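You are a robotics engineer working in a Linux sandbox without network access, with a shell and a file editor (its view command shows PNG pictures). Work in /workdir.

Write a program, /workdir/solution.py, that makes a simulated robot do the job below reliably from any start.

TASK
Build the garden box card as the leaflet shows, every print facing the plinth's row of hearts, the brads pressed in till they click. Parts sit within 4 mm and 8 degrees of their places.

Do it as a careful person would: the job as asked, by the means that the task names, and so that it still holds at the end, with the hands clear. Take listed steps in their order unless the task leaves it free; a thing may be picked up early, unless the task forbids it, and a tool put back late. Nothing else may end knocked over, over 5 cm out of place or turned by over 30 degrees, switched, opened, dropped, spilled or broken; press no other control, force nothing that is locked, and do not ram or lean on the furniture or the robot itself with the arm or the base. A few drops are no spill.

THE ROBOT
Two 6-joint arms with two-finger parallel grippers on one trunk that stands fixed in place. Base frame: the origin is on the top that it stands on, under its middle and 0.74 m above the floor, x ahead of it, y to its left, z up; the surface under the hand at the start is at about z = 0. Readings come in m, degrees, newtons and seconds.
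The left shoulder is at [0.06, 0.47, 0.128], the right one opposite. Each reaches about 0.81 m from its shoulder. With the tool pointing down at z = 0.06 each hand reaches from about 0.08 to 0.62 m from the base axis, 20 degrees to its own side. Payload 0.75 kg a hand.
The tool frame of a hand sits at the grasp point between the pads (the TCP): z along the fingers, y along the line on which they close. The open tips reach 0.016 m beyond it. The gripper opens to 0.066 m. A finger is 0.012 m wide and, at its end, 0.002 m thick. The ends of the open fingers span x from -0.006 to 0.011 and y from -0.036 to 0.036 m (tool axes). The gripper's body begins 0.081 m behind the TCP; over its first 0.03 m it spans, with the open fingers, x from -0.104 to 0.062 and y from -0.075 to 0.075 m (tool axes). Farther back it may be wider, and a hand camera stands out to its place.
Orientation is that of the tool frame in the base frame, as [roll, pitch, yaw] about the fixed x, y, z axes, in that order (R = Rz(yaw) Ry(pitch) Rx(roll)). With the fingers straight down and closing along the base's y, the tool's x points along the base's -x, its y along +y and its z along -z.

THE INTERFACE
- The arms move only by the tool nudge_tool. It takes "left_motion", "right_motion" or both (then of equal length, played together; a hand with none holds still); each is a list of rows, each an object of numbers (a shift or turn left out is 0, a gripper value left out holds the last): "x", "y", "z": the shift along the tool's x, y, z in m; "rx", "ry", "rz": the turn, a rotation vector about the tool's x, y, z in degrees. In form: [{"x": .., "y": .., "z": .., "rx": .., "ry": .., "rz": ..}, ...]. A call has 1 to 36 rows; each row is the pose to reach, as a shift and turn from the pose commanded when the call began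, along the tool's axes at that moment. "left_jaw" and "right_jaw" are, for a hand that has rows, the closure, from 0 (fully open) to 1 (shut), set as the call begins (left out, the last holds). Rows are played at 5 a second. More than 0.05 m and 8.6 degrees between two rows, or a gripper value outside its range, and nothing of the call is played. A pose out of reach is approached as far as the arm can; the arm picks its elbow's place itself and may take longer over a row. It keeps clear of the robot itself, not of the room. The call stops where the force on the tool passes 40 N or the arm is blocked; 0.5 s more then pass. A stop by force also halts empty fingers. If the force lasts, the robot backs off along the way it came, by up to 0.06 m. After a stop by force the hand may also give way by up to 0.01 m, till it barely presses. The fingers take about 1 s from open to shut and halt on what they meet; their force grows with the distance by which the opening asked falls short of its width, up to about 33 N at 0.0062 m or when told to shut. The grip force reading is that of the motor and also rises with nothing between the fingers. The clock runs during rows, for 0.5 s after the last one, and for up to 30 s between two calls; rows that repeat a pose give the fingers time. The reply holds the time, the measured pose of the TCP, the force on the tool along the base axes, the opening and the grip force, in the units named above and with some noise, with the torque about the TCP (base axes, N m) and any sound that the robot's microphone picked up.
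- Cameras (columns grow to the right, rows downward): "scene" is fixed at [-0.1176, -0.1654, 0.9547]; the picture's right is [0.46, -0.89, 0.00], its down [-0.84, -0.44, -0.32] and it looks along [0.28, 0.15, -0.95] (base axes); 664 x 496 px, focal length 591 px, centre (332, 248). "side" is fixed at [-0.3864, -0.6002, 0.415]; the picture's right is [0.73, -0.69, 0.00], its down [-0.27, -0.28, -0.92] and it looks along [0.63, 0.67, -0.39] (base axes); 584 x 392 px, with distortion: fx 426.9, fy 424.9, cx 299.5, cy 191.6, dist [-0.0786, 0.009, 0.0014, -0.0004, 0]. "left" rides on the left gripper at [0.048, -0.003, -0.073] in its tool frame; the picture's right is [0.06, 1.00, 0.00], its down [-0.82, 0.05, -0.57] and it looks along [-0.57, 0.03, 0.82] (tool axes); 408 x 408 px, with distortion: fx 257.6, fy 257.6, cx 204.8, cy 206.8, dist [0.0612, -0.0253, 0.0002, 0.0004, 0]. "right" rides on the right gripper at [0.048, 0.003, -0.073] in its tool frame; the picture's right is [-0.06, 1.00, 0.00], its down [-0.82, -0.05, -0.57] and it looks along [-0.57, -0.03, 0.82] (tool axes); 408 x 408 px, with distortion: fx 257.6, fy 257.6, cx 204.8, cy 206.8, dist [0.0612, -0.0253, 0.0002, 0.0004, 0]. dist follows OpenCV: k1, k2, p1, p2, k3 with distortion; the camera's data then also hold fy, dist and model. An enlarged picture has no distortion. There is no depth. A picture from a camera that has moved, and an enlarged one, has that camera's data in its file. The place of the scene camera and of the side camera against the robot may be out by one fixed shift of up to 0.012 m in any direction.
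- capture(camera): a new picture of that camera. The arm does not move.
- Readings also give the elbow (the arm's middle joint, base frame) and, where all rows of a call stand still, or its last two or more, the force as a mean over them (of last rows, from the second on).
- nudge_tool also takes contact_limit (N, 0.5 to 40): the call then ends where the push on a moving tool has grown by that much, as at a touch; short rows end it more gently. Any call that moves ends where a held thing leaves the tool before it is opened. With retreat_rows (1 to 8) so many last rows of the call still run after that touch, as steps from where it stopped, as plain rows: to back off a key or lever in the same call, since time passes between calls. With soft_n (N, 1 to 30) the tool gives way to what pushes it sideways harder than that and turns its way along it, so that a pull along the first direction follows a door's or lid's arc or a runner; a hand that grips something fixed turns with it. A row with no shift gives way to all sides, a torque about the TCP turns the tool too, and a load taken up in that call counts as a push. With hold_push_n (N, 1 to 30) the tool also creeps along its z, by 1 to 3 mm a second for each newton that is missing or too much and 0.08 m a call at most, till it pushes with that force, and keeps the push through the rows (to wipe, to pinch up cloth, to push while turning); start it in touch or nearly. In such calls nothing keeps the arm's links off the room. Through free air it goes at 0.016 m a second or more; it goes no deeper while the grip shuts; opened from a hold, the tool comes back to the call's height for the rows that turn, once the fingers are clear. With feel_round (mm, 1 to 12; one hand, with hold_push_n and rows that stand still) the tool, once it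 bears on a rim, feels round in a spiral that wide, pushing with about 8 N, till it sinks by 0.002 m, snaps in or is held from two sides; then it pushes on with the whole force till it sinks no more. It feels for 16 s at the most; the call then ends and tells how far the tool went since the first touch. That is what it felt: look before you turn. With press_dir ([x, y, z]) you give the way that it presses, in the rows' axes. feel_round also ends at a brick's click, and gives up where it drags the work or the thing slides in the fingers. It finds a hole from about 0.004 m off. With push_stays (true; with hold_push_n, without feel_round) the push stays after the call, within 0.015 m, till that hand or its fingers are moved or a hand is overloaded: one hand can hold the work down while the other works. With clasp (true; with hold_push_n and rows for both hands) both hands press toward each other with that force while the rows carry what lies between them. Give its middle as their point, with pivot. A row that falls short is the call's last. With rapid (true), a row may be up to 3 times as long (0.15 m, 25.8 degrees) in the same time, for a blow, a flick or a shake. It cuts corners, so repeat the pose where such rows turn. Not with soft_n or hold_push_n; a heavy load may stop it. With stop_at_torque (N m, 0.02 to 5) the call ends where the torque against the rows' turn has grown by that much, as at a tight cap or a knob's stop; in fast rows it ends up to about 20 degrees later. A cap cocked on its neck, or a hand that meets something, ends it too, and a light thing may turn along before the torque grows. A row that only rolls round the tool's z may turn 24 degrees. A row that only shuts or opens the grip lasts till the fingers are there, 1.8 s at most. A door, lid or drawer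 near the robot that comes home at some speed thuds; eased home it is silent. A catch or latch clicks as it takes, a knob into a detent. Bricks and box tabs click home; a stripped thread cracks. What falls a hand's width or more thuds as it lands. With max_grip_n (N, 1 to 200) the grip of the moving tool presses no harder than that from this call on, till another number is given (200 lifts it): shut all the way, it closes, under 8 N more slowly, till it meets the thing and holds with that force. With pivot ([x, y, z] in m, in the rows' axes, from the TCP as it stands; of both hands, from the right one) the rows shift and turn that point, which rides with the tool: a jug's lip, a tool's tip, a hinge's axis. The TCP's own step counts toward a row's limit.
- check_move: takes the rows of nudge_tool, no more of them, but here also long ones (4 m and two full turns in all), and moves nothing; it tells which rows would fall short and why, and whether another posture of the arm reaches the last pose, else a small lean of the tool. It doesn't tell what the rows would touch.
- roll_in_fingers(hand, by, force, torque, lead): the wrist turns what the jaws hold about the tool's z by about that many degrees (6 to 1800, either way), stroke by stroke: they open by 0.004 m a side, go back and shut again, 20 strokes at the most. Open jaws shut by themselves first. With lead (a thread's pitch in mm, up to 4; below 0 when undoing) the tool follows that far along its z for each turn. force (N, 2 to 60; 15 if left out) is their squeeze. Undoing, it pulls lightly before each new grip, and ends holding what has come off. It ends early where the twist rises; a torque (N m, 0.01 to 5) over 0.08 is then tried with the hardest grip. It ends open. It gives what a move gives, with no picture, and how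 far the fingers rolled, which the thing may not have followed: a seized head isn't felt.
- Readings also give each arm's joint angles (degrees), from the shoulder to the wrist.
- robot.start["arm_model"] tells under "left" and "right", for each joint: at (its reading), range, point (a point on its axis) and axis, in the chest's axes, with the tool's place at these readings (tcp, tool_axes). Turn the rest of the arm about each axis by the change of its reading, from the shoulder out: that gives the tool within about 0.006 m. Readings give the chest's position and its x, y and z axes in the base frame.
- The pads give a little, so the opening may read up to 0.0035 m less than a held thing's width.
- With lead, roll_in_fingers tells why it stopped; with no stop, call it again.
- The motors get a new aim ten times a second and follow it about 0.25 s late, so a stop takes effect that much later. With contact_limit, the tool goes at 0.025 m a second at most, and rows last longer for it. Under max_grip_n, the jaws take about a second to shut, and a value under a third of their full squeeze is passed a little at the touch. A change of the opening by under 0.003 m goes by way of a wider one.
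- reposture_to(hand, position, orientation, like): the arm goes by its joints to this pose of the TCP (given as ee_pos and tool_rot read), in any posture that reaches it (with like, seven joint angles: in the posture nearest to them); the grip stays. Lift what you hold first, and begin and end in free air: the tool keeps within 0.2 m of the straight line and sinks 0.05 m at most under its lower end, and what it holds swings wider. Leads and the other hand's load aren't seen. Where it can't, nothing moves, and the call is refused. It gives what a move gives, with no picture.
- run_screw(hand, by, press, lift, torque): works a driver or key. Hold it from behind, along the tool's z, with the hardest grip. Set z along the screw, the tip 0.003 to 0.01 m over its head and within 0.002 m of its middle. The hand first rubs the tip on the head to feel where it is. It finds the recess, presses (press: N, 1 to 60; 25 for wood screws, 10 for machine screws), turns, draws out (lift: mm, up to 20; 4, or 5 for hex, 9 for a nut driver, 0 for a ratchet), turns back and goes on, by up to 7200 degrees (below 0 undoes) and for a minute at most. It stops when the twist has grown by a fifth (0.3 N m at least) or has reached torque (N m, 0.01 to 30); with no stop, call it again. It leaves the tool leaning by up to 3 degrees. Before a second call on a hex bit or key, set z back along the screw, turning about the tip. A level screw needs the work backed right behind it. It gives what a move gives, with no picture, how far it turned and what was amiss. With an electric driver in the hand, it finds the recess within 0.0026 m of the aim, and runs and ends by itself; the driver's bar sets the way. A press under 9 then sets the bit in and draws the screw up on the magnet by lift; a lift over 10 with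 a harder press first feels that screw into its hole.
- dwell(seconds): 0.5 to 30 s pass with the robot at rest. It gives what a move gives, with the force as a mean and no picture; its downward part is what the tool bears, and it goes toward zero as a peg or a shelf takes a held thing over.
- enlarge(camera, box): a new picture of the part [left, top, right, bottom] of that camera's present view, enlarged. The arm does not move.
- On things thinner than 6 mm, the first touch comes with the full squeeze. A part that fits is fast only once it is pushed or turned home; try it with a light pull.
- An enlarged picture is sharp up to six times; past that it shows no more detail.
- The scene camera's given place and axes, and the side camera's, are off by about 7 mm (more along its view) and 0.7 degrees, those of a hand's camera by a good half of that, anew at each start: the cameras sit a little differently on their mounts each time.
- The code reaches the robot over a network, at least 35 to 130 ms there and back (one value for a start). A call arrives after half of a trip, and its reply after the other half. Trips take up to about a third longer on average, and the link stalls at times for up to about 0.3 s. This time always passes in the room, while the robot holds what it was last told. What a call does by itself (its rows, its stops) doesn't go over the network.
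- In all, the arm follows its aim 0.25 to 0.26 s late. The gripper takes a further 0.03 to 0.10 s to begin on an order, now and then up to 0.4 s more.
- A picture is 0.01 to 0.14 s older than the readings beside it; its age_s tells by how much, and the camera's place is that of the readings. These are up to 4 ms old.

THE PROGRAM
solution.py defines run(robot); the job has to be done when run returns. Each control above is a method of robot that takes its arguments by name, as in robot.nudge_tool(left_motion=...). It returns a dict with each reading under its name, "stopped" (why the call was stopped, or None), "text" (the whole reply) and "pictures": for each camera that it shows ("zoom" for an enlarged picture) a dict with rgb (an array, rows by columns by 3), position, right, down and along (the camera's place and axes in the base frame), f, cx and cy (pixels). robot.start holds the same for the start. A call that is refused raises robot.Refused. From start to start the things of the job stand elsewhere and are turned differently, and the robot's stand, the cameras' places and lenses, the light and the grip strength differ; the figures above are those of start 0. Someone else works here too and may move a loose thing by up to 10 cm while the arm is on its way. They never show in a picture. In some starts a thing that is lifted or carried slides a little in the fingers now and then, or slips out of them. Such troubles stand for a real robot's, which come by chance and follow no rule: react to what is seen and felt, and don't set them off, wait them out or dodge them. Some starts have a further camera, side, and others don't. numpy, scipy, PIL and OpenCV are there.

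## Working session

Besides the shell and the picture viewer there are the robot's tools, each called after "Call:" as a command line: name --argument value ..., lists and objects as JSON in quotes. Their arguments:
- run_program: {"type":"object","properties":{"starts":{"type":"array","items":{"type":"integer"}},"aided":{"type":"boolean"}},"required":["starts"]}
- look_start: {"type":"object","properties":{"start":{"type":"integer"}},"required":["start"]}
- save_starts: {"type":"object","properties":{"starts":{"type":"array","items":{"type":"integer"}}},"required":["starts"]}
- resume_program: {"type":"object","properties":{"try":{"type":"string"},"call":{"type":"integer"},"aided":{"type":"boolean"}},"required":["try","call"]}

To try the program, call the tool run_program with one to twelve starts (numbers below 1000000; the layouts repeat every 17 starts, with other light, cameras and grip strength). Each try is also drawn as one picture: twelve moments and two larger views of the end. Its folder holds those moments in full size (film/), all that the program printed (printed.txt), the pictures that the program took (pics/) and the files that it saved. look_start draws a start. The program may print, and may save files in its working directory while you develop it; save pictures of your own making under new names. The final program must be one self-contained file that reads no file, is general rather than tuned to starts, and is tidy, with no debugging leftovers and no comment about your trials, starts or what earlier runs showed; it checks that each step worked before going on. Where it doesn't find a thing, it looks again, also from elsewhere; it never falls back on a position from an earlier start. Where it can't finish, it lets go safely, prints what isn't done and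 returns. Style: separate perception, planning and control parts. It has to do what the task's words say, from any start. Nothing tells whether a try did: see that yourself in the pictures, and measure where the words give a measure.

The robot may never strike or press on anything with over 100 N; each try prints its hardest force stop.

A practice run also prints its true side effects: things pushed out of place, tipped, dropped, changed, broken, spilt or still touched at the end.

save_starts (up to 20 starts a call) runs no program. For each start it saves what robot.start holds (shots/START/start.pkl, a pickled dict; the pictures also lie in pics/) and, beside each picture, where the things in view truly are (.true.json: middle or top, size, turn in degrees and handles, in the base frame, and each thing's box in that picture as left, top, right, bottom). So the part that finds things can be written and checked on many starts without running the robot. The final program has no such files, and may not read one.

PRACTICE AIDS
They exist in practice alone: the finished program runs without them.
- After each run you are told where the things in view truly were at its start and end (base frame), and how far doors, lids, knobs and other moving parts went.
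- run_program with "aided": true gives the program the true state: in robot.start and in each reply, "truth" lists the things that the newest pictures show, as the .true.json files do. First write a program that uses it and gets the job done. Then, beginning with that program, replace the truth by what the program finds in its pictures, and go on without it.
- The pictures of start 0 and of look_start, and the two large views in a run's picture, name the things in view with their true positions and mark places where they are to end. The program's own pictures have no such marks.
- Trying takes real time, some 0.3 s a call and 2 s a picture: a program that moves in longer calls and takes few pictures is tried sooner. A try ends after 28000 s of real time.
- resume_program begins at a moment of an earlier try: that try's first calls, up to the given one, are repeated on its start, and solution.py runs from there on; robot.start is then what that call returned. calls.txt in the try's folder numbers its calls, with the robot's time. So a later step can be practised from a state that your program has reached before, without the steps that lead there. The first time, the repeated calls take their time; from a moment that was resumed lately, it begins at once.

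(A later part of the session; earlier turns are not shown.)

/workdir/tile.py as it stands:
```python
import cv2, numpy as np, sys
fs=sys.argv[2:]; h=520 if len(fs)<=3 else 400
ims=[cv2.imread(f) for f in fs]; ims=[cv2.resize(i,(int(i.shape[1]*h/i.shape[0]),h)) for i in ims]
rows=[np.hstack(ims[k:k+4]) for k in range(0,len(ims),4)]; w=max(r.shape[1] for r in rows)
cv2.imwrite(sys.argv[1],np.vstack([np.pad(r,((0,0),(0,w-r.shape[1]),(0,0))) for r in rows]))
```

```bash
cd /workdir && cat src/h_job.py
```

```text
# ======================================================================================
# The job
# ======================================================================================


class Lost(Trouble):
    """A thing is not where it was believed to be."""

    def __init__(self, thing):
        super().__init__("the " + thing.name + " is not where it was")
        self.thing = thing


def corners_of(*things):
    return np.vstack([apply(thing.pose(), thing.shape.corners()) for thing in things])


class Lookout:
    """Takes the pictures that keep the world up to date, and looks for what is missing."""

    BENCH = [(0.1, -0.08), (0.28, -0.27), (0.08, 0.1), (0.02, -0.26), (0.26, 0.05), (0.22, 0.28), (0.02, 0.26)]

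    def __init__(self, robot, world, arms):
        self.robot, self.world, self.arms = robot, world, arms

    def park(self):
        for arm in self.arms.values():
            arm.park()

    def free_arms(self, place):
        arms = [arm for arm in self.arms.values() if not self.world.load(arm.hand.tool)]
        return sorted(arms, key=lambda arm: -arm.hand.sign * (place[1] - 0.03))

    def wide_pictures(self, points, margin):
        """Pictures of a region: from the fixed cameras, then from the hands, from ever new sides."""
        place = points.mean(0)
        self.park()
        for camera in self.world.fixed_cameras.values():
            yield photograph(self.robot, self.world, camera, points, margin)
        for arm, azimuth in itertools.product(self.free_arms(place), (180, 130, 80)):
            for _ in arm.visit(place, azimuth * DEG * arm.hand.sign, 68 * DEG, 0.28, count=1):
                yield arm.photograph()
            arm.park()

    def bench_pictures(self):
        """Pictures that together show the whole bench."""
        self.park()
        for camera in self.world.fixed_cameras.values():
            yield photograph(self.robot, self.world, camera)
        for azimuth, place in itertools.product((100, 170), in_space(self.BENCH)):
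            arm = self.free_arms(place)[0]
            arm.other.park()
            for _ in arm.visit(place, azimuth * DEG * arm.hand.sign, 72 * DEG, 0.27, count=1):
                yield arm.photograph()

    def find(self, thing, span, sigma):
        """Looks for a board that may have been moved, and turned by up to `span` degrees."""
        self.world.belief.loosen(thing, sigma)
        for picture in self.wide_pictures(corners_of(thing), 2 * sigma[0]):
            if self.world.search(picture, thing, np.arange(-span, span + 1, 8) * DEG):
                return
        raise Trouble("the " + thing.name + " cannot be found")

    def see(self, arm, thing, held=None, points=None):
        """Measures a thing with its load, and a part held near it, with one picture of a hand's camera.

        Tells whether the held part was seen.
        """
        world = self.world
        if points is None:
            points = corners_of(*world.with_load(thing), *[held] * bool(held))
        picture = arm.photograph(points, 8 * MM)
        if not world.track(picture, thing):
            raise Lost(thing)
        seen = held and world.track(picture, held)
        if thing is world.plinth:
            world.track_sway(picture)
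        return seen

    def glance(self, arm, thing, held):
        """Adds what the hand's own camera shows of a thing beyond the part that it holds."""
        picture = arm.photograph(corners_of(*self.world.with_load(thing), held), 8 * MM)
        if self.world.track(picture, thing, (0,)):
            self.world.track(picture, held, (0,))
            if thing is self.world.plinth:
                self.world.track_sway(picture)

    def see_from(self, arm, thing, azimuth, elevation, distance):
        for _ in arm.visit(corners_of(*self.world.with_load(thing)).mean(0), azimuth, elevation, distance, count=2):
            try:
                return self.see(arm, thing)
            except Lost:
                continue
        raise Lost(thing)

    def see_boards_near(self, arm, place):
        for board in self.world.boards:
            if self.world.over(board, place, 35 * MM):
                self.world.track(arm.photograph(), board, (1,))

    def examine(self, part, pose):
        """Checks the pose of a fallen part from two sides, and finds out which of its faces is which."""
        world, middle = self.world, apply(pose, part.shape.corners().mean(0))
        for arm in self.free_arms(middle):
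            arm.other.park()
            toward = unit((arm.hand.kinematics.points[1] - middle) * (1, 1, 0))
            x, y, _ = pose[:3, 2] * np.sign(pose[:3, 2] @ (toward + UP)) + 0.3 * toward
            world.attach(part, None, pose, spread(2, 3))
            confirmed, face_known = 0, False
            for turned in np.radians([0, 60, -60, 150]):
                for _ in arm.visit(middle, np.arctan2(y, x) + turned, 50 * DEG, 0.19, count=1):
                    self.see_boards_near(arm, middle)
                    picture = arm.photograph(corners_of(part), 15 * MM)
                    if world.confirm(picture, [part], 0.72):
                        facing = part.pose()[:3, 2] @ unit(picture.camera.pose()[:3, 3] - middle)
                        if not face_known and abs(facing) > 0.4:
                            face_known = True
                            if (facing > 0) != (part is world.roof or shows_print(world, picture, part)):
                                world.turn_over(part)
                        elif confirmed and face_known:
                            return True
                        confirmed += 1
        world.lose(part)
        return False

    def find_fallen(self, part):
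        """Looks for a card or the roof round its last known place, from ever more sides."""
        world, search = self.world, FallenSearch(self.world, part)
        world.lose(part)
        for picture in self.wide_pictures(search.place + block((-0.13, 0.13), (-0.13, 0.13), [0.01]), 0):
            for board in world.boards:
                world.track(picture, board, (0,))
            search.add(picture)
            if len(search.views) > len(world.fixed_cameras) + 1 and self.examine(part, search.best()):
                return world.lay_flat(part)
        raise Trouble("the " + part.name + " cannot be found")

    def inspect(self, brad, spot):
        """Looks closely at a spot from two sides; if a brad lies there, measures how it rests."""
        world, scores = self.world, []
        for arm in self.free_arms(spot):
            arm.other.park()
            toward = arm.hand.kinematics.points[1] - spot
            for turned in np.radians([-45, 45, -135, 135]):
                for _ in arm.visit(spot, np.arctan2(toward[1], toward[0]) + turned, 52 * DEG, 0.16, count=1):
                    self.see_boards_near(arm, spot)
                    sighting = sight_brad(world, arm.photograph(spot[None], 32 * MM), spot)
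                    scores += [sighting.scores] if sighting else []
                    if sighting and len(scores) > 1 and world.adopt_brad(brad, sighting, np.mean(scores, axis=0)):
                        return True
        return False

    def find_brad(self, brad):
        world, tried = self.world, []
        pictures = self.bench_pictures()
        while True:
            while world.spots:
                spot = world.spots.pop(0)
                if all(norm(spot - other) > 15 * MM for other in tried):
                    tried.append(spot)
                    if self.inspect(brad, spot):
                        return
            picture = next(pictures, None)
            if picture is None:
                raise Trouble("a brad cannot be found")
            world.note_spots(brad_spots(world, picture))

    def see_fingertips(self, arm):
        hand = arm.hand
        hand.fingertips.shape = fingertips_shape(hand.gap)
        picture = arm.photograph(apply(hand.pose(), hand.fingertips.shape.rows[:, :3]), 8 * MM)
        return self.world.confirm(picture, [hand.fingertips], hidden=False)

    def calibrate(self, arm):
        """Learns where the camera sits from the fingertips, and the joints' errors from the plinth."""
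        world, sign, known = self.world, arm.hand.sign, 0
        for azimuth, elevation in ((110, 52), (180, 72), (40, 72)):
            for _ in arm.visit(world.plinth.pose()[:3, 3], azimuth * DEG * sign, elevation * DEG, 0.21, count=1):
                known += known < 2 and bool(self.see_fingertips(arm))
                self.see(arm, world.plinth)
        for _ in arm.visit(np.array([0.12, 0.03 + 0.04 * sign, 0]), 130 * DEG * sign, 75 * DEG, 0.25, count=1):
            world.note_spots(brad_spots(world, arm.photograph()))
        arm.park()

    def survey(self):
        world = self.world
        self.find(world.plinth, 180, spread((20, 20, 0), 0))
        for thing in (*world.racks.values(), world.easel):
            self.find(thing, 8, spread((15, 15, 0), 0))
        world.note_spots(brad_spots(world, next(self.bench_pictures())))


class Watch:
    """The free hand's view of a part that the other hand brings to the plinth."""

    def __init__(self, lookout, arm, part, goals, *view):
        self.lookout, self.arm, self.part, self.post = lookout, arm.other, part, None
        self.posts = self.arm.visit(*view, [arm.plan.solve(pose, leeway=Planner.LEEWAY) for pose in goals])
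        self.move_on()
        self.look()

    def move_on(self):
        if not next(self.posts, False):
            raise Trouble("the " + self.part.name + " cannot be seen from any side")
        self.post = self.arm.hand.angles

    def resume(self):
        """Returns to the post after making way for the other arm."""
        try:
            if abs(self.post - self.arm.hand.angles).max() > 4 * DEG:
                self.arm.travel(self.post)
        except Unreachable:
            self.move_on()

    def look(self):
        self.resume()
        self.lookout.see(self.arm, self.lookout.world.plinth)

    def measure(self, thing, points=None):
        """Measures the held part against a thing, from another post if it does not show from this one."""
        self.resume()
        while not self.lookout.see(self.arm, thing, self.part, points):
            if self.arm.other.hand.empty:
                raise Lost(self.part)
            self.move_on()


class Builder:
    """The steps of the leaflet."""

    # Where a tab is aimed at one try after another, along and across its slot.
    SEARCH = MM * np.array([(0, 0), (0, 0), (0, 0.7), (0, -0.7), (0.8, 0), (-0.8, 0),
                            (0, 0), (0, 1.4), (0, -1.4), (0, 0)])

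    def __init__(self, robot):
        self.world = World(robot.start)
        left, right = (Arm(robot, self.world, side) for side in ("left", "right"))
        left.other, right.other = right, left
        self.arms = {"left": left, "right": right}
        self.lookout = Lookout(robot, self.world, self.arms)
        self.plans = {}
        self.missed = []         # tool poses at which the fingers did not get what they reached for

    # ---- what all steps share

    def insist(self, step, *arguments):
        """Repeats a step after backing off from what stopped it, or looking for what it has lost."""
        setback = None
        for _ in range(9):
            try:
                if isinstance(setback, Interrupted):
                    self.back_off(setback.arm, setback.slipped)
                elif setback:
                    self.look_for(setback.thing)
                return step(*arguments)
            except (Interrupted, Lost) as trouble:
                setback = trouble
        raise setback

    def look_for(self, thing):
        world, hand = self.world, self.world.holder(thing)
        if hand and hand.empty:
            self.back_off(self.arms[hand.side], True)
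        elif hand:
            world.allow_move(thing, 4)
        elif thing in world.boards:
            self.lookout.find(thing, 24, World.MOVED * 1.4)
        elif thing.parent:
            self.look_for(thing.parent)
        else:
            world.lose(thing)

    def back_off(self, arm, slipped):
        if slipped or arm.hand.empty:
            for part in self.world.load(arm.hand.tool):
                self.world.lose(part)
        arm.withdraw(20 * MM)

    def close_on(self, arm, goal, width):
        """Moves the open fingers round a thing and shuts them; tells whether they have got it."""
        with suppress(Interrupted):
            arm.move([goal], 4 * MM)
            arm.settle(goal, (1.2, 0.6, 1.2), axes=goal[:3, :3], tries=4)
            arm.set_gap(0)
        return abs(arm.hand.gap - width + 0.6 * MM) < 1 * MM + 0.06 * width

    def grasp(self, arm, part, grip, opening, width, way_back=UP):
        """Goes to a part against the direction `way_back`, with close looks at it on the way, and pinches it."""
        world = self.world
        bearer = part.parent if part.parent in world.boards else part

        def before(distance):
            return shift(*way_back * distance) @ part.pose() @ grip

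        def look():
            if bearer is part and width <= 2 * MM:     # a lone card shows only its edge, too little to insist on
                world.track(arm.photograph(corners_of(part)), part, (0,))
            else:
                self.lookout.see(arm, bearer)

        self.missed.append(before(0))
        arm.approach(before(0.03), opening, 0)
        look()
        arm.move([before(19 * MM)])
        if bearer is part:
            look()
        arm.settle(before(17 * MM), (2, 1, 2), axes=before(0)[:3, :3])
        if not self.close_on(arm, before(0), width):
            arm.set_gap(opening)
            arm.move([before(0.03)], 4 * MM, touching=True)
            world.touched(bearer)
            raise Lost(bearer)
        self.missed.pop()
        world.pinched(part, arm.hand, grip)
        world.belief.loosen(bearer, World.SLID * (bearer is not part))

    def offset(self, part, home, point=(0, 0, 0)):
        """How far a point of a part is from its place, as a twist in the axes of the part's home on the plinth."""
        return pose_twist(inv(self.world.plinth.pose() @ home @ shift(*point)) @ part.pose() @ shift(*point))

    # ---- the plinth

    def face_plinth(self):
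        """Slides the plinth to the work place, with its hearts toward the robot."""
        world, arm = self.world, self.arms["left"]
        plinth = world.plinth
        for _ in range(6):
            error = pose_twist(inv(WORK_PLACE) @ plinth.pose())
            if norm(error[:2]) < 8 * MM and abs(error[5]) < 4 * DEG:
                return
            self.make_room()
            arm.other.park()
            grip, poses = plinth_grip(arm.plan, plinth_slide(world))
            arm.approach(plinth.pose() @ grip, 42 * MM, 0.06)
            self.lookout.see(arm, plinth)
            arm.move([raised(plinth.pose() @ grip, 9 * MM)], 8 * MM)
            self.lookout.see(arm, plinth)
            arm.settle(raised(plinth.pose() @ grip, 5 * MM), (1.5, 0.45, 1), axes=plinth.pose()[:3, :3])
< truncated lines 339-394 >
... 2 * MM)
        arm.withdraw(18 * MM)

    def pinch_card(self, arm, card, pinch):
        self.grasp(arm, card, pinch.grip, pinch.opening, pinch.width, -(card.pose() @ pinch.grip)[:3, 2])
        self.plans[card] = pinch.plan

    def pick_up(self, card):
        """Finds a card that has slipped out of the fingers and lifts it, unless it has fallen into its slot."""
        world, home = self.world, PLINTH_SEATS[card.name]
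        self.lookout.find_fallen(card)
        if self.is_home(card, home):
            return world.attach(card, world.plinth, home, World.STANDING)
        side, pinch = fallen_pinch([arm.plan for arm in self.arms.values()], card, self.missed)
        arm = self.arms[side]
        arm.other.park()
        try:
            self.pinch_card(arm, card, pinch)
        except Unreachable:
            raise Lost(card) from None
        arm.withdraw(30 * MM)
        world.track(arm.photograph(corners_of(card)), card)

    def hand_over(self, giver, card):
        """Passes a card that cannot be seated from its present grip to the other hand."""
        taker = giver.other
        taker.park()
        meeting = HandOver(giver.plan, taker.plan, card)
        giver.travel(meeting.posture)
        self.world.track(giver.photograph(corners_of(card)), card)
        self.pinch_card(taker, card, meeting.pinch)
        giver.set_gap(giver.hand.gap + 10 * MM)
        giver.move([giver.hand.pose() @ shift(z=-0.04)], 5 * MM)
        self.world.track(giver.photograph(corners_of(card)), card, (0, 3))
        giver.park()

    def tab_offset(self, card):
        """How far the lower edge of a card's tab is along, above and across the bottom of its slot."""
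        return self.offset(card, self.plans[card].seat, (0, -TAB_DEPTH, 0))[:3]

    def card_goal(self, card, height, along=0.0, across=0.0):
        plan = self.plans[card]
        place = over_seat(plan.seat @ shift(along, 0, across), height, plan.lean)
        return self.world.plinth.pose() @ place @ inv(card.value)

    def try_slot(self, arm, card, watch, aside):
        """Lines the tab up above its slot and pushes it down; returns where the tab is then seen.

        The hand bends under the push, so nothing else is learnt from that picture.
        """
        world, plinth, plan, half = self.world, self.world.plinth, self.plans[card], (card.shape.tab / 2 - 2) * MM
        arm.move([self.card_goal(card, TAB_DEPTH + 8 * MM)], 8 * MM)
        watch.measure(plinth)
        self.lookout.glance(arm, plinth, card)
        tab = apply(card.value, [(-half, -TAB_DEPTH, 0), (half, -TAB_DEPTH, 0)])
        arm.move([self.card_goal(card, TAB_DEPTH + 3 * MM, *aside)], 3 * MM, hold=0)
        arm.settle(self.card_goal(card, TAB_DEPTH + 2 * MM, *aside), (0.7, 1.2, 0.5), tab,
                   (plinth.pose() @ plan.seat)[:3, :3], tries=6)
        arm.push(self.card_goal(card, max(plan.early - 1 * MM, 6 * MM), *aside))
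        if plan.early < 6 * MM and self.tab_offset(card)[1] < 10.5 * MM:
            arm.push(self.card_goal(card, plan.early or -1 * MM, *aside))
        world.touched(plinth, card)
        before = world.belief.snapshot()
        watch.measure(plinth)
        offset = self.tab_offset(card)
        world.belief.restore(before)
        return offset

    def seat_card(self, arm, card):
        world, plinth, plan = self.world, self.world.plinth, self.plans[card]
        outward = 0.02 * (np.sign(plan.seat[:2, 3] @ plan.seat[:2, 2]) if card.name in WALLS else 1)
        entry = self.card_goal(card, TAB_DEPTH, 0, outward)
        goals = [self.card_goal(card, 0), arm.plan.clear_above(entry, arm.hand.gap, 0.02)]
        watch = Watch(self.lookout, arm, card, goals, apply(plinth.pose(), plan.seat[:3, 3] / 2 + 0.02 * UP),
                      heading(plinth.pose()) - (90 - 48 * arm.hand.sign) * DEG, 38 * DEG, 0.3)
        arm.approach(self.card_goal(card, TAB_DEPTH, 0, outward), None, 0.02)
        for aside in self.SEARCH:
            along, height, across = self.try_slot(arm, card, watch, aside)
            if height < max(8 * MM, plan.early + 2.5 * MM) and max(abs(along), abs(across)) < 3 * MM:
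                break
            arm.move([raised(arm.hand.pose(), TAB_DEPTH + 4 * MM - height)], 3 * MM, touching=True, hold=0)
        else:
            raise Trouble("the " + card.name + " does not go into its slot")
        drop = max(height, 0) / 2
        arm.set_gap(CardPlan.RELEASED)
        world.attach(card, plinth, PLINTH_SEATS[card.name] @ shift(y=drop),
                     World.STANDING + spread((0, drop / MM, 0), (0, 0, 1)))
        arm.withdraw(18 * MM)
        watch.look()

    def is_home(self, part, home, distance=2.5 * MM, angle=5 * DEG):
        offset = abs(self.offset(part, home))
        return not self.world.holder(part) and offset[:3].max() < distance and offset[3:].max() < angle

    def build_card(self, card):
        for _ in range(8):
            hand = self.world.holder(card)
            if not hand:
                self.take_card(card) if card.parent else self.pick_up(card)
            elif self.plans[card]:
                self.seat_card(self.arms[hand.side], card)
            else:
                self.hand_over(self.arms[hand.side], card)
            if self.is_home(card, PLINTH_SEATS[card.name]):
                return
        raise Trouble("the " + card.name + " does not sit right")

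    # ---- the roof

    def roof_heights(self):
        """How high the roof's two ends are above their places."""
        return apply(inv(self.world.plinth.pose() @ ROOF_ON_WALLS) @ self.world.roof.pose(), ROOF_SLOTS)[:, 2]

    def watch_roof(self, arm, grip):
        home = self.world.plinth.pose() @ ROOF_ON_WALLS
        return Watch(self.lookout, arm, self.world.roof, [home @ grip, raised(home @ grip, 0.04)],
                     home[:3, 3] - 0.02 * UP, heading(home) - (90 - 25 * arm.hand.sign) * DEG, 35 * DEG, 0.24)

    def thread_roof(self, arm, watch):
        """Lowers the roof over the walls' tabs. If the walls lean differently, the one that leans more comes first."""
        world, roof = self.world, self.world.roof
        for aside in np.tile([0, 0, 0, 0.6, -0.6, 0, 1.2, -1.2], 3) * MM:
            threaded, leans = self.roof_heights() < 6.5 * MM, (wall_tabs(world) - ROOF_SLOTS)[:, 0]
            if threaded.all():
                return
            end = np.argmax(abs(leans) - threaded)
            other_height = 4 if threaded.any() else 12 if np.ptp(leans) < 0.7 * MM else 21

            def goal():
                return over_walls(world, end, 12 * MM, other_height * MM, aside) @ inv(roof.value)

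            arm.move([goal()], 3 * MM, touching=True)
            watch.measure(world.plinth, corners_of(roof))
            arm.settle(goal(), (0.35, 1.0, 1.8), apply(roof.value, ROOF_SLOTS[end:end + 1]), roof.pose()[:3, :3])
            arm.dip(self.roof_heights()[end] - (4.5 if threaded.any() else 3) * MM)
            world.touched(roof)
            watch.measure(world.plinth, corners_of(roof))
        raise Trouble("the roof does not go over the walls' tabs")

    def rest_roof(self, arm, watch):
        """Sets the walls upright by the roof, and lets go of it."""
        world, roof = self.world, self.world.roof
        home = world.plinth.pose() @ ROOF_ON_WALLS
        arm.settle(raised(home, 1.5 * MM) @ inv(roof.value), (0.5, 1.0, 1.2), apply(roof.value, ROOF_SLOTS),
                   home[:3, :3])
        arm.move([raised(home, -0.5 * MM) @ inv(roof.value)], 1 * MM, touching=True)
        arm.set_gap(62 * MM)
        world.attach(roof, world.plinth, ROOF_ON_WALLS, spread((2, 1, 1), (0.5, 0.5, 0.5)))
        arm.withdraw(12 * MM)
        watch.look()

    def build_roof(self):
        world, arm, roof = self.world, self.arms["right"], self.world.roof
        for _ in range(4):
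            if self.is_home(roof, ROOF_ON_WALLS):
                return
            if not world.holder(roof):
                on_walls = roof.parent is world.plinth
                if on_walls:
                    arm.other.park()
                if roof.parent:
                    self.lookout.see_from(arm, roof.parent, -170 * DEG, 58 * DEG, 0.25)
                else:
                    self.lookout.find_fallen(roof)
                swing, grip = roof_grip(arm.plan, self.missed)
                world.attach(roof, roof.parent, roof.value @ turn(z=swing), world.play(roof))
                self.grasp(arm, roof, grip, MAX_GAP, 52 * MM)
                if not on_walls:
                    arm.withdraw(12 * MM)
            watch = self.watch_roof(arm, inv(roof.value))
            if norm(self.offset(roof, ROOF_ON_WALLS)[:3]) > 0.015:
                arm.approach(over_walls(world, 0, 13 * MM, 13 * MM) @ inv(roof.value), None, 0.012)
                self.lookout.glance(arm, world.plinth, roof)
            watch.measure(world.plinth)
            self.thread_roof(arm, watch)
            self.rest_roof(arm, watch)
        raise Trouble("the roof does not sit right")

    # ---- the brads

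    def take_brad(self, brad, holes):
        """Lifts a brad, and sets it down again unless it can go into a hole from this grip."""
        world = self.world
        plan = self.plans[brad] = BradPlan([arm.plan for arm in self.arms.values()], brad, holes, self.missed)
        arm = self.arms[plan.side]
        arm.other.park()
        brad.attach(None, plan.source, world.play(brad) + spread(0.3, 1))
        self.grasp(arm, brad, plan.grip, BradPlan.OPEN, 18 * MM)
        arm.withdraw(12 * MM)
        if plan.seat is None:
            goal = plan.rest @ inv(brad.value)
            arm.approach(goal, None, 0.015)
            arm.settle(raised(goal, 3 * MM), (2, 2, 1))
            arm.move([goal], 1 * MM, touching=True)
            arm.set_gap(BradPlan.OPEN, rows=6)
            world.attach(brad, None, plan.rest, spread(1, 1))
            world.lose(brad)
            arm.withdraw(20 * MM)

    def seat_brad(self, arm, brad):
        world, roof, seat_pose = self.world, self.world.roof, self.plans[brad].seat

        def goal(height):
            return raised(roof.pose() @ seat_pose, height) @ inv(brad.value)

        hole, clicks = apply(roof.pose(), seat_pose[:3, 3]), world.clicks
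        watch = Watch(self.lookout, arm, brad, [goal(0), goal(0.04)], hole, -130 * DEG * arm.hand.sign, 24 * DEG, 0.2)
        around = hole + block((-0.025, 0.025), (-0.025, 0.025), (0, 0.02))
        arm.approach(goal(PIN), None, 0.015)
        self.lookout.glance(arm, roof, brad)
        for _ in range(6):
            arm.move([goal(PIN + 5 * MM)], 3 * MM, touching=True)
            watch.measure(roof, around)
            arm.settle(goal(PIN + 3 * MM), (0.5, 0.5, 1.5), apply(brad.value, [-PIN * UP]))
            arm.move([goal(2 * MM)], 1.5 * MM, touching=True)
            world.touched(roof, brad)
            self.lookout.see(watch.arm, roof, brad, around)
            if apply(inv(roof.pose()) @ brad.pose(), -PIN * UP)[2] < -2.5 * MM:
                break
        else:
            raise Trouble("a brad does not go into its hole")
        for depth in (0, 1.5, 3, 5, 8, 12, 18):
            if world.clicks == clicks:
                arm.move([goal(-depth * MM)], 1.5 * MM, touching=True, hold=2)
        if world.clicks == clicks:
            raise Trouble("a brad does not click")
        world.attach(brad, roof, seat_pose, spread((0.4, 0.4, 0.5), (2, 2, 0)))
        watch.look()
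        axes = world.plinth.pose()[:3, :3]
        upright = shift(*-axes[:, 0] * self.offset(roof, ROOF_ON_WALLS)[0]) @ arm.hand.pose()
        arm.settle(upright, (0.9, 2, 2), axes=axes, tries=4)
        arm.set_gap(BradPlan.RELEASED)
        arm.withdraw(14 * MM)
        watch.look()

    def build_brad(self, brad):
        world = self.world
        holes = [x for x in BRAD_HOLES if all(abs(other.value[0, 3] - x) > 0.01 for other in world.load(world.roof))]
        for _ in range(5):
            if brad.parent is world.roof:
                return self.build_roof()
            if not world.holder(brad):
                self.lookout.find_brad(brad)
                self.take_brad(brad, holes)
            if world.holder(brad):
                self.seat_brad(self.arms[self.plans[brad].side], brad)
        raise Trouble("a brad cannot be brought into its hole")

    # ---- the end

    def check_all(self):
        """Looks at the finished card from both sides, and measures every part afresh."""
        world, plinth = self.world, self.world.plinth
        homes = {card: PLINTH_SEATS[name] for name, card in world.cards.items()} | {world.roof: ROOF_ON_WALLS}
        for part in homes:
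            world.belief.loosen(part, spread(0.6, 0.4))
        for arm in self.arms.values():
            arm.other.park()
            self.lookout.see_from(arm, plinth, heading(plinth.pose()) - (90 + 50 * arm.hand.sign) * DEG, 35 * DEG, 0.27)
        amiss = [part.name for part, home in homes.items() if not self.is_home(part, home, 3.5 * MM, 7 * DEG)]
        if amiss:
            raise Trouble("out of place: " + ", ".join(amiss))

    def let_go(self):
        """Sets down whatever the hands hold, and takes them away."""
        for arm in self.arms.values():
            for part in self.world.load(arm.hand.tool):
                with suppress(Exception):
                    arm.withdraw(18 * MM)
                    goal = resting_place(arm.plan)
                    arm.approach(goal, None, 0.02)
                    arm.move([goal], 1.5 * MM, touching=True)
                part.parent = None
            with suppress(Exception):
                arm.set_gap(min(arm.hand.gap + 8 * MM, MAX_GAP))
                arm.withdraw(20 * MM)
        for arm in self.arms.values():
            with suppress(Exception):
                arm.park()

    def steps(self):
        world = self.world
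        yield "finding the things", self.lookout.survey
        for arm in self.arms.values():
            yield "calibrating the " + arm.side + " arm", lambda arm=arm: self.insist(self.lookout.calibrate, arm)
        yield "turning the plinth", lambda: self.insist(self.face_plinth)
        for name in PLINTH_SEATS:
            yield name, lambda name=name: self.insist(self.build_card, world.cards[name])
        yield "roof", lambda: self.insist(self.build_roof)
        for brad in world.brads:
            yield brad.name, lambda brad=brad: self.insist(self.build_brad, brad)
        yield "checking the card", lambda: self.insist(self.check_all)
        yield "clearing the hands", self.lookout.park


def run(robot):
    builder = Builder(robot)
    steps = list(builder.steps())
    for index, (name, step) in enumerate(steps):
        try:
            step()
        except Exception as trouble:
            builder.let_go()
            print("Stopped:", trouble)
            print("Not done:", ", ".join(name for name, _ in steps[index:-1]))
            return
    print("The box card is built.")
```

```bash
cd /workdir && sed -n 335,398p src/h_job.py; cat why.py; cat rep.py; ls runs/027_start61 | head -50
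```

```text
            self.lookout.see(arm, plinth)
            arm.move([raised(plinth.pose() @ grip, 9 * MM)], 8 * MM)
            self.lookout.see(arm, plinth)
            arm.settle(raised(plinth.pose() @ grip, 5 * MM), (1.5, 0.45, 1), axes=plinth.pose()[:3, :3])
            arm.sink(plinth.pose() @ grip, 0.5 * MM)
            if abs(arm.set_gap(0) - 39 * MM) < 4 * MM:
                self.drag_plinth(arm, poses)
            if arm.hand.gap > 35 * MM:
                self.lever_out(arm)
            else:
                arm.withdraw(15 * MM)
                world.belief.loosen(plinth, World.SLID * 4)
            self.lookout.see_from(arm, plinth, 110 * DEG, 55 * DEG, 0.21)
        raise Trouble("the plinth does not come to the work place")

    def drag_plinth(self, arm, poses):
        plinth = self.world.plinth
        grip, level = inv(plinth.pose()) @ arm.hand.pose(), plinth.pose()[2, 3]
        try:
            arm.move([at_height(pose, level) @ grip for pose in poses], 5 * MM, touching=True, hold=2)
        except Interrupted:
            pass
        reached = arm.hand.pose() @ inv(grip)
        plinth.value = flat(*reached[:2, 3], level, heading(reached))

    def lever_out(self, arm):
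        """Frees the fingertips, which wedge in the slots: each comes out while the other holds the plinth down."""
        world, start, gap = self.world, arm.hand.pose(), arm.hand.gap
        for sign in (1, -1, 1):
            def rocked(first, second, opening):
                return start @ shift(0, sign * gap / 2, TIP - first * MM) \
                    @ turn(x=sign * (second - first) * MM / opening) @ shift(0, -sign * opening / 2, -TIP)

            wide = gap + 12 * MM
            arm.move([rocked(0, 0, gap)], 3 * MM, gap=gap + 3.5 * MM, touching=True, hold=3)
            arm.move([rocked(0, 6, gap)], 2 * MM, touching=True)
            arm.move([rocked(0, 6, wide)], 2 * MM, gap=wide, touching=True, hold=2)
            arm.move([rocked(0, 1, wide), rocked(9, 1, wide), rocked(14, 14, wide)], 2 * MM, touching=True)
            world.belief.loosen(world.plinth, World.SLID * 4)
            if world.track(arm.photograph(), world.plinth):
                return arm.withdraw(5 * MM)
        raise Trouble("the plinth does not come off the fingers")

    def make_room(self):
        """Sets aside the brads that lie where the plinth is to go."""
        world, brad = self.world, self.world.brads[0]
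        for _ in range(8):
            distances = [norm(spot[:2] - WORK_PLACE[:2, 3]) for spot in world.spots]
            if min(distances, default=1) > WORK_RADIUS:
                return
            if self.lookout.inspect(brad, world.spots.pop(np.argmin(distances))):
                self.take_brad(brad, [])

    # ---- the cards

    def take_card(self, card):
        arm = self.arms["left" if card.name in RACK_SEATS["left"] else "right"]
        self.lookout.see_from(arm, card.parent, 170 * DEG * arm.hand.sign, 58 * DEG, 0.25)
        self.plans[card] = card_plan(arm.plan, card)
        self.grasp(arm, card, self.plans[card].grip, CardPlan.OPEN, 2 * MM)
        arm.withdraw(18 * MM)

    def pinch_card(self, arm, card, pinch):
        self.grasp(arm, card, pinch.grip, pinch.opening, pinch.width, -(card.pose() @ pinch.grip)[:3, 2])
exec(open('rep.py').read())
def why(o,q):
    pose,links=o.links(o.hand,q);P=np.r_[apply(pose,o.points),links];out=abs(P@o.turns+o.shifts)-o.halves;D=norm(np.maximum(out,0),axis=2)+np.minimum(out.max(2),0);D[:,-7:]-=.04
    r=[]
    for b in np.argsort(D.min(1))[:3]:
        p=D[b].argmin(); r.append(f'box {b} {(o.halves[b,0]*2e3).round()} d {D[b,p]*1e3:.1f} at {P[p].round(3)} tool {(apply(inv(pose),P[p])*1e3).round()}')
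    return '\n   '.join(r)
import sys,os,pickle
os.system('python3 build.py /tmp/r%d.py dev.py'%os.getpid());exec(compile(open('/tmp/r%d.py'%os.getpid()).read(),'/tmp/r%d.py'%os.getpid(),'exec'))
from sheet import sheet
Dev.quiet=True;Dev.out=sys.stdout
class R0:
    Refused=Exception
    def __init__(s,run): s.start=pickle.load(open(f'runs/{run}/start.pkl','rb'))
def load(run,n,B=None,state=True):
    D=pickle.load(open(f'runs/{run}/s{n:03d}.pkl','rb'));B=B or Builder(R0(run));Dev.B=B
    if state: load_state(B,D['S'])
    by={fname(f):f for f in B.world.belief.frames}
    p=Picture(dict(rgb=cv2.imdecode(D['rgb'],1),f=D['f'],cx=D['c'][0],cy=D['c'][1]),by[D['cam']])
    return B,B.world,p,[by[t] for t in D['things'] if t in by],D
b033.png
b035.png
b654.png
b656.png
b661.png
b663.png
b666.png
b669.png
b672.png
b674.png
b676.png
b679.png
b683.png
b687.png
b719.png
b721.png
b741.png
b744.png
b782.png
b785.png
calls.txt
ck_banner.pkl
ck_brad_1.pkl
ck_brad_2.pkl
ck_brad_3.pkl
ck_butterfly.pkl
ck_calibrating_the_left_arm.pkl
ck_calibrating_the_right_arm.pkl
ck_cloud.pkl
ck_end.pkl
ck_finding_the_things.pkl
ck_hill.pkl
ck_left_wall.pkl
ck_meadow.pkl
ck_orange_flower.pkl
ck_pink_flower.pkl
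ck_red_flower.pkl
ck_right_wall.pkl
ck_roof.pkl
ck_sky.pkl
ck_sun.pkl
ck_tree.pkl
ck_turning_the_plinth.pkl
film
film.png
joints.pkl
log.txt
o001.jpg
o002.jpg
o003.jpg
```

```bash
cd /workdir && cat src/f_plan.py
```

```text
def hull_points(corners, spacing=12 * MM):
    """Points along all short connections of a convex piece's corners."""
    points = [corners]
    for a, b in itertools.combinations(corners, 2):
        if np.isclose(a, b, atol=11 * MM).sum() >= 2 or abs(a[2] - b[2]) > 40 * MM > 2 * norm((a - b)[:2]) - 25 * MM:
            points.append(np.linspace(a, b, int(norm(b - a) / spacing) + 2)[1:-1])
    return np.vstack(points)


def tool_axes(yaw, tilt=0.0):
    """A tool that points down with its camera side toward `yaw`, and leans that way by `tilt`."""
    return turn(z=yaw) @ turn(x=np.pi) @ turn(y=-tilt)


def at_tips(pose):
    """The tool pose that puts the middle of the fingertips at the given pose."""
    return pose @ shift(x=-3 * MM, z=-TIP)


class Boxes:
    """Boxes, each given as a pose with the lowest and the highest corner in it."""

    def __init__(self, boxes):
        into = np.array([inv(pose) for pose, _, _ in boxes])
        low, high = (np.array([box[k] for box in boxes], float) for k in (1, 2))
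        self.turns, self.shifts = into[:, :3, :3].transpose(0, 2, 1), (into[:, :3, 3] - (low + high) / 2)[:, None]
        self.halves = ((high - low) / 2)[:, None]

    def distances(self, points):
        outside = abs(points @ self.turns + self.shifts) - self.halves
        return (norm(np.maximum(outside, 0), axis=2) + np.minimum(outside.max(2), 0)).min(0)


class Obstacles(Boxes):
    """Boxes that one arm has to keep away from, and the points of that arm that are tested."""

    def __init__(self, world, hand, gap=None, ignore=(), other_angles=None, alone=False):
        self.hand = hand
        other = next(h for h in world.hands.values() if h is not hand)
        own_load = world.load(hand.tool)
        other_pose = raised(other.pose(other_angles), 10 if alone else 0)
        boxes = [(np.eye(4), (-1, -1, -1), (1, 1, 0)),                          # table
                 (shift(z=0.08) @ turn(y=-16 * DEG), (-0.2, -0.024, 0), (0.022, 0.024, 0.6)),     # leaning post
                 (np.eye(4), (-0.4, -0.1, 0.48), (-0.02, 0.1, 0.8)),            # the head on it
                 (np.eye(4), (-0.036, -0.036, 0), (0.036, 0.036, 0.1))]
        for yaw in (0, 30 * DEG, 60 * DEG):                                     # its foot and the arms' feet
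            boxes.append((turn(z=yaw), (-0.05, -0.014, 0), (0.05, 0.014, 0.04)))
            boxes.append((turn(z=yaw), (-0.014, -0.05, 0), (0.014, 0.05, 0.04)))
        for h in (hand, other):
            x, y, _ = h.kinematics.points[1]
            for yaw in (0, 45 * DEG):
                boxes.append((flat(x, y, 0, yaw), (-0.1, -0.04, 0), (0.1, 0.04, 0.02)))
                boxes.append((flat(x, y, 0, yaw), (-0.04, -0.1, 0), (0.04, 0.1, 0.02)))
            boxes.append((shift(x, y), (-0.06, -0.06, 0), (0.06, 0.06, 0.16)))
            boxes.append((shift(0.37, 0.57 * h.sign), (-0.125, -0.125, 0), (0.125, 0.125, 0.06)))    # a tray
        boxes += [(shift(*spot), np.full(3, -11 * MM), np.full(3, 11 * MM)) for spot in world.spots]
        for thing in world.belief.frames:
            shape = getattr(thing, "shape", None)
            if shape is not None and shape.outline is not None and thing not in own_load and thing not in ignore:
                pose = other_pose @ thing.value if thing.parent is other.tool else thing.pose()
                boxes.append((pose, *shape.bounds()))
        super().__init__(boxes + [(other_pose, piece.min(0), piece.max(0)) for piece in hand_slices(other.gap)])
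        self.other_links = self.links(other, other.angles if other_angles is None else other_angles)[1] + 10 * alone
        self.points = np.vstack([hull_points(piece) for piece in hand_hulls(hand.gap if gap is None else gap)]
                                + [apply(thing.value, thing.shape.rows[::4, :3]) for thing in own_load])

    @staticmethod
    def links(hand, angles):
        pose, _, joints = hand.kinematics.forward(angles + hand.joints.value)
        return pose, np.linspace(joints[2], joints[4], 7)

    def clearance(self, angles, tips=0.0):
        """The least free distance round the arm. With `tips`, the fingertips may come so much lower, and the
        hand's body has to keep so much farther off."""
        pose, links = self.links(self.hand, angles)
        points = apply(pose, self.points) + tips * (self.points[:, 2:] > -10 * MM) * UP
        gaps = self.distances(np.r_[points, links])
        to_other = norm(np.r_[points[::4], links][:, None] - self.other_links, axis=2).min(1)
        return min((gaps[:len(points)] - tips * (self.points[:, 2] < -70 * MM)).min(), gaps[len(points):].min() - 0.04,
                   to_other[:-len(links)].min() - 0.045, to_other[-len(links):].min() - 0.09)


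class Planner:
    """Postures, straight paths and free routes of one arm."""

    LEEWAY = 9 * DEG     # a motion under way may come so much nearer to the limits than a plan may

    def __init__(self, world, hand):
        self.world, self.hand = world, hand
        self.random = np.random.default_rng(0)
        self.way_in = []         # postures along the last route, which may also lead back out

    def allowed(self, angles, leeway=0.0):
        """Within the joint limits, clear of the wrist's dead point, and with the elbow over the bench."""
        low, high = self.hand.kinematics.limits.T
        elbow = self.hand.kinematics.forward(angles)[2][2]
        return np.minimum(angles - low, high - angles).min() > 5 * DEG - leeway and angles[2] < 152 * DEG + leeway \
            and angles[4] > 12 * DEG - leeway / 2 and abs(elbow[1]) < 0.61 + 0.1 * leeway

    def solve(self, pose, near=None, leeway=0.0):
        hand = self.hand
        near = np.zeros(6) if near is None else near
        angles = hand.kinematics.inverse(pose @ inv(hand.tool.value), near) - hand.joints.value
        if not self.allowed(angles, leeway):
            raise Unreachable("no allowed posture")
        return np.clip(angles, *(hand.kinematics.limits + (1.5 * DEG, -1.5 * DEG)).T)

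    def postures(self, poses):
        """The postures for all of the poses, or none if one of them cannot be reached."""
        try:
            return [self.solve(pose) for pose in poses]
        except Unreachable:
            return []

    def mean_strain(self, postures):
        return np.mean([self.strain(angles) for angles in postures])

    def strain(self, angles):
        """How awkward a posture is: nearly stretched, tightly folded, or close to a wrist limit."""
        degrees = np.degrees(angles)
        return (max(0, 65 - degrees[2]) / 12) ** 2 + (max(0, degrees[2] - 135) / 8) ** 2 \
            + (max(0, 30 - degrees[4]) / 10) ** 2 + (max(0, degrees[4] - 105) / 10) ** 2 \
            + (max(0, abs(degrees[3]) - 70) / 30) ** 2 + (max(0, abs(degrees[5]) - 130) / 25) ** 2

    def line(self, poses, step, start=None, leeway=LEEWAY):
        """Postures along straight lines through the poses, at most `step` apart."""
        path = [self.hand.angles if start is None else start]
        here = self.hand.pose(path[0])
        for goal in poses:
            move = pose_twist(inv(here) @ goal)
            count = int(max(norm(move[:3]) / step, norm(move[3:]) / min(6 * DEG, 15 * step))) + 1
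            for k in range(count):
                path.append(self.solve(between(here, goal, (k + 1) / count), path[-1], leeway))
                if abs(path[-1] - path[-2]).max() > 45 * DEG:
                    raise Unreachable("the wrist would have to swing round")
            here = goal
        return path[1:]

    def spaced(self, a, b):
        ends = [self.hand.pose(angles) for angles in (a, b)]
        count = int(max(norm(ends[0][:3, 3] - ends[1][:3, 3]) / 0.028, abs(b - a).max() / (6 * DEG))) + 1
        return list(np.linspace(a, b, count + 1)[1:])

    def ways_out(self, angles):
        """Postures a little above and behind the given one."""
        pose, found = self.hand.pose(angles), []
        steps = [(0, 0, z) for z in (0.04, 0.09, 0.14, 0.19)] + [(0, -0.06, 0.04), (0, 0.06, 0.04), (0.04, 0, 0.16)]
        for option in [shift(*step) @ pose for step in steps] + [pose @ shift(z=z) for z in (-0.05, -0.1)]:
            try:
                found.append(self.solve(option, angles, self.LEEWAY / 3))
            except Unreachable:
                pass
        return found

    def clear_above(self, pose, gap, least):
        """The lowest pose straight above the given one from which the hand can travel freely."""
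        obstacles, found = Obstacles(self.world, self.hand, gap, alone=True), raised(pose, least)
        for height in np.arange(least, 0.13, 0.01):
            try:
                clearance = obstacles.clearance(self.solve(raised(pose, height), leeway=self.LEEWAY / 3))
            except Unreachable:
                break
            found = raised(pose, height)
            if clearance > 12 * MM:
                break
        return found

    def route(self, goal, gap, margin=14 * MM):
        """Postures that lead from the present one to the goal without touching anything."""
        start = self.hand.angles
        obstacles = Obstacles(self.world, self.hand, gap)
        ends = [(angles, min(margin, obstacles.clearance(angles) - 1.5 * MM)) for angles in (start, goal)]
        if ends[1][1] < -1 * MM:
            raise Unreachable("something is in the way at the goal")

        def free(angles):
            needed = min([margin] + [least + 0.05 * norm(angles - end) for end, least in ends])
            near_end = min(norm(angles - start), norm(angles - goal)) < 0.5
            return obstacles.clearance(angles) >= needed and (near_end or self.allowed(angles, self.LEEWAY / 3))

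        nodes, known = [start, goal], {}
        for round_ in range(8):
            path = self.shortest(nodes, known, lambda a, b: all(free(q) for q in self.halved(a, b)))
            if path:
                self.way_in = [angles for a, b in zip(path, path[1:]) for angles in self.spaced(a, b)]
                return self.way_in
            if round_ == 0:
                fresh = self.ways_out(start) + self.ways_out(goal)
            elif round_ == 1:
                fresh = self.way_in[::-1][:24:2]
            else:
                fresh = [start + (goal - start) * self.random.random() + np.radians((0, -8, -8, 0, -8, 0))
                         + self.random.normal(size=6) * np.radians((12, 12, 14, 15, 22, 25)) for _ in range(25)]
            nodes += [angles for angles in fresh if free(angles)]
        raise Unreachable("no free route")

    def halved(self, a, b):
        """Postures between two others, the middle ones first."""
        count = 2 * len(self.spaced(a, b))
        return [a + (b - a) * k / count for k in sorted(range(1, count), key=lambda k: -(k & -k))]

    @staticmethod
    def shortest(nodes, known, connected):
        """The shortest way from the first node to the second; connections are tested only when needed."""
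        weighed = np.array(nodes) * (1.5, 1.5, 1.2, 0.5, 0.7, 0.4)
        while True:
            lengths = norm(weighed[:, None] - weighed, axis=2) + 0.05
            for pair, is_open in known.items():
                if not is_open:
                    lengths[pair] = lengths[pair[::-1]] = 0
            previous = dijkstra(lengths, indices=0, return_predecessors=True)[1]
            if previous[1] < 0:
                return None
            order = [1]
            while order[0] != 0:
                order.insert(0, previous[order[0]])
            for pair in zip(order, order[1:]):
                if pair not in known:
                    known[pair] = connected(nodes[pair[0]], nodes[pair[1]])
                if not known[pair]:
                    break
            else:
                return [nodes[k] for k in order]

    def viewing_pose(self, target, azimuth, elevation, distance, roll=0.0, off_axis=18 * DEG):
        """The tool pose that shows the target beyond the fingertips, from the given direction."""
        aim = tool_axes(azimuth, 90 * DEG - elevation) @ turn(z=roll)
        axes = aim @ turn(y=off_axis)
        return rigid(axes[:3, :3], target - distance * aim[:3, 2] - axes[:3, :3] @ self.hand.camera.value[:3, 3])

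    def views(self, target, azimuth, elevation, distance, other_postures=()):
        """Postures that show the target and leave room for the other arm, the best ones first."""
        scenes = [Obstacles(self.world, self.hand, MAX_GAP, other_angles=angles) for angles in (None, *other_postures)]
        used = set()
        for swings, steps_back in (((0, -15, 15, -30, 30), (0, -35, 45)),
                                   ((0, -25, 25, -50, 50, -75, 75), (0, 45, 90))):
            options = []
            for turned, lifted, farther, roll in itertools.product(swings, (0, 10, -8, 22), steps_back,
                                                                   (0, 45, -45, 90, -90)):
                try:
                    angles = self.solve(self.viewing_pose(target, azimuth + turned * DEG, elevation + lifted * DEG,
                                                          distance + farther * MM, roll * DEG))
                except Unreachable:
                    continue
                cost = (turned / 15) ** 2 + (lifted / 10) ** 2 + (farther / 40) ** 2 + abs(roll) / 60
                options.append((cost + 0.5 * self.strain(angles), (turned, lifted), angles))
            for _, direction, angles in sorted(options, key=lambda option: option[0]):
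                if direction not in used and all(obstacles.clearance(angles) > 20 * MM for obstacles in scenes):
                    used.add(direction)
                    yield angles
```

```bash
cd /workdir && ls runs/027_start61 | grep -E '^s[0-9]+' | tail -5; tail -30 runs/027_start61/log.txt; head -c 1500 runs/027_start61/printed.txt; python3 tile.py /tmp/a.png runs/027_start61/b782.png runs/027_start61/b785.png runs/027_start61/b033.png runs/027_start61/b035.png; ls runs/027_start61/film runs/027_start61/pics | head -30
```

```text
s338.pkl
s339.pkl
s340.pkl
s341.pkl
s342.pkl
 785   see 342 right -> brad 3 OK bra86:1.00 rel [0.3 0.6 -0.1 8.3 -0.8 0.5] own [0.2 0.6 -0.1 8.3 -0.8 0.5] 0.2s
 785 Traceback (most recent call last):
  File "solution.py", line 2932, in run
    try: step(); status(B)
         ~~~~^^
  File "solution.py", line 2774, in <lambda>
    yield brad.name, lambda brad=brad: self.insist(self.build_brad, brad)
                                       ~~~~~~~~~~~^^^^^^^^^^^^^^^^^^^^^^^
  File "solution.py", line 2345, in insist
    return step(*arguments)
  File "solution.py", line 2727, in build_brad
    self.take_brad(brad, holes)
    ~~~~~~~~~~~~~~^^^^^^^^^^^^^
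  File "solution.py", line 2667, in take_brad
    plan = self.plans[brad] = BradPlan([arm.plan for arm in self.arms.values()], brad, holes, self.missed)
                              ~~~~~~~~^^^^^^^^^^^^^^^^^^^^^^^^^^^^^^^^^^^^^^^^^^^^^^^^^^^^^^^^^^^^^^^^^^^^
  File "solution.py", line 2880, in bp
    t = time.time(); _bp(P, *a)
                     ~~~^^^^^^^
  File "solution.py", line 1668, in __init__
    pick, self.rest = self.indirect(brad.pose())
                      ~~~~~~~~~~~~~^^^^^^^^^^^^^
  File "solution.py", line 1730, in indirect
    raise Unreachable("a brad lies where it cannot be taken")
<run_path>.Unreachable: a brad lies where it cannot be taken

 786   gap left [66.0] [66.0] 0.0
 787   touch left err [0.2 0.6 0.1] F [-1.1, 1.3, -1.4] gap 0.066
 789   gap right [66.0] [65.8] 0.1
 790   touch right err [-0.1 2.1 2.3] F [0.9, -0.2, -1.7] gap 0.0658
FAILED brad 3 Unreachable('a brad lies where it cannot be taken')
end 793 1345 2242
runs/027_start61/film:
00_0s.png
01_34s.png
02_87s.png
03_129s.png
04_194s.png
05_317s.png
06_436s.png
07_674s.png
08_789s.png
09_927s.png
10_1158s.png
11_1345s.png

runs/027_start61/pics:
000_left.json
000_left.png
000_right.json
000_right.png
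000_scene.json
000_scene.png
000_side.json
000_side.png
006_zoom.json
006_zoom.png
007_zoom.json
007_zoom.png
009_zoom.json
009_zoom.png
010_zoom.json
```

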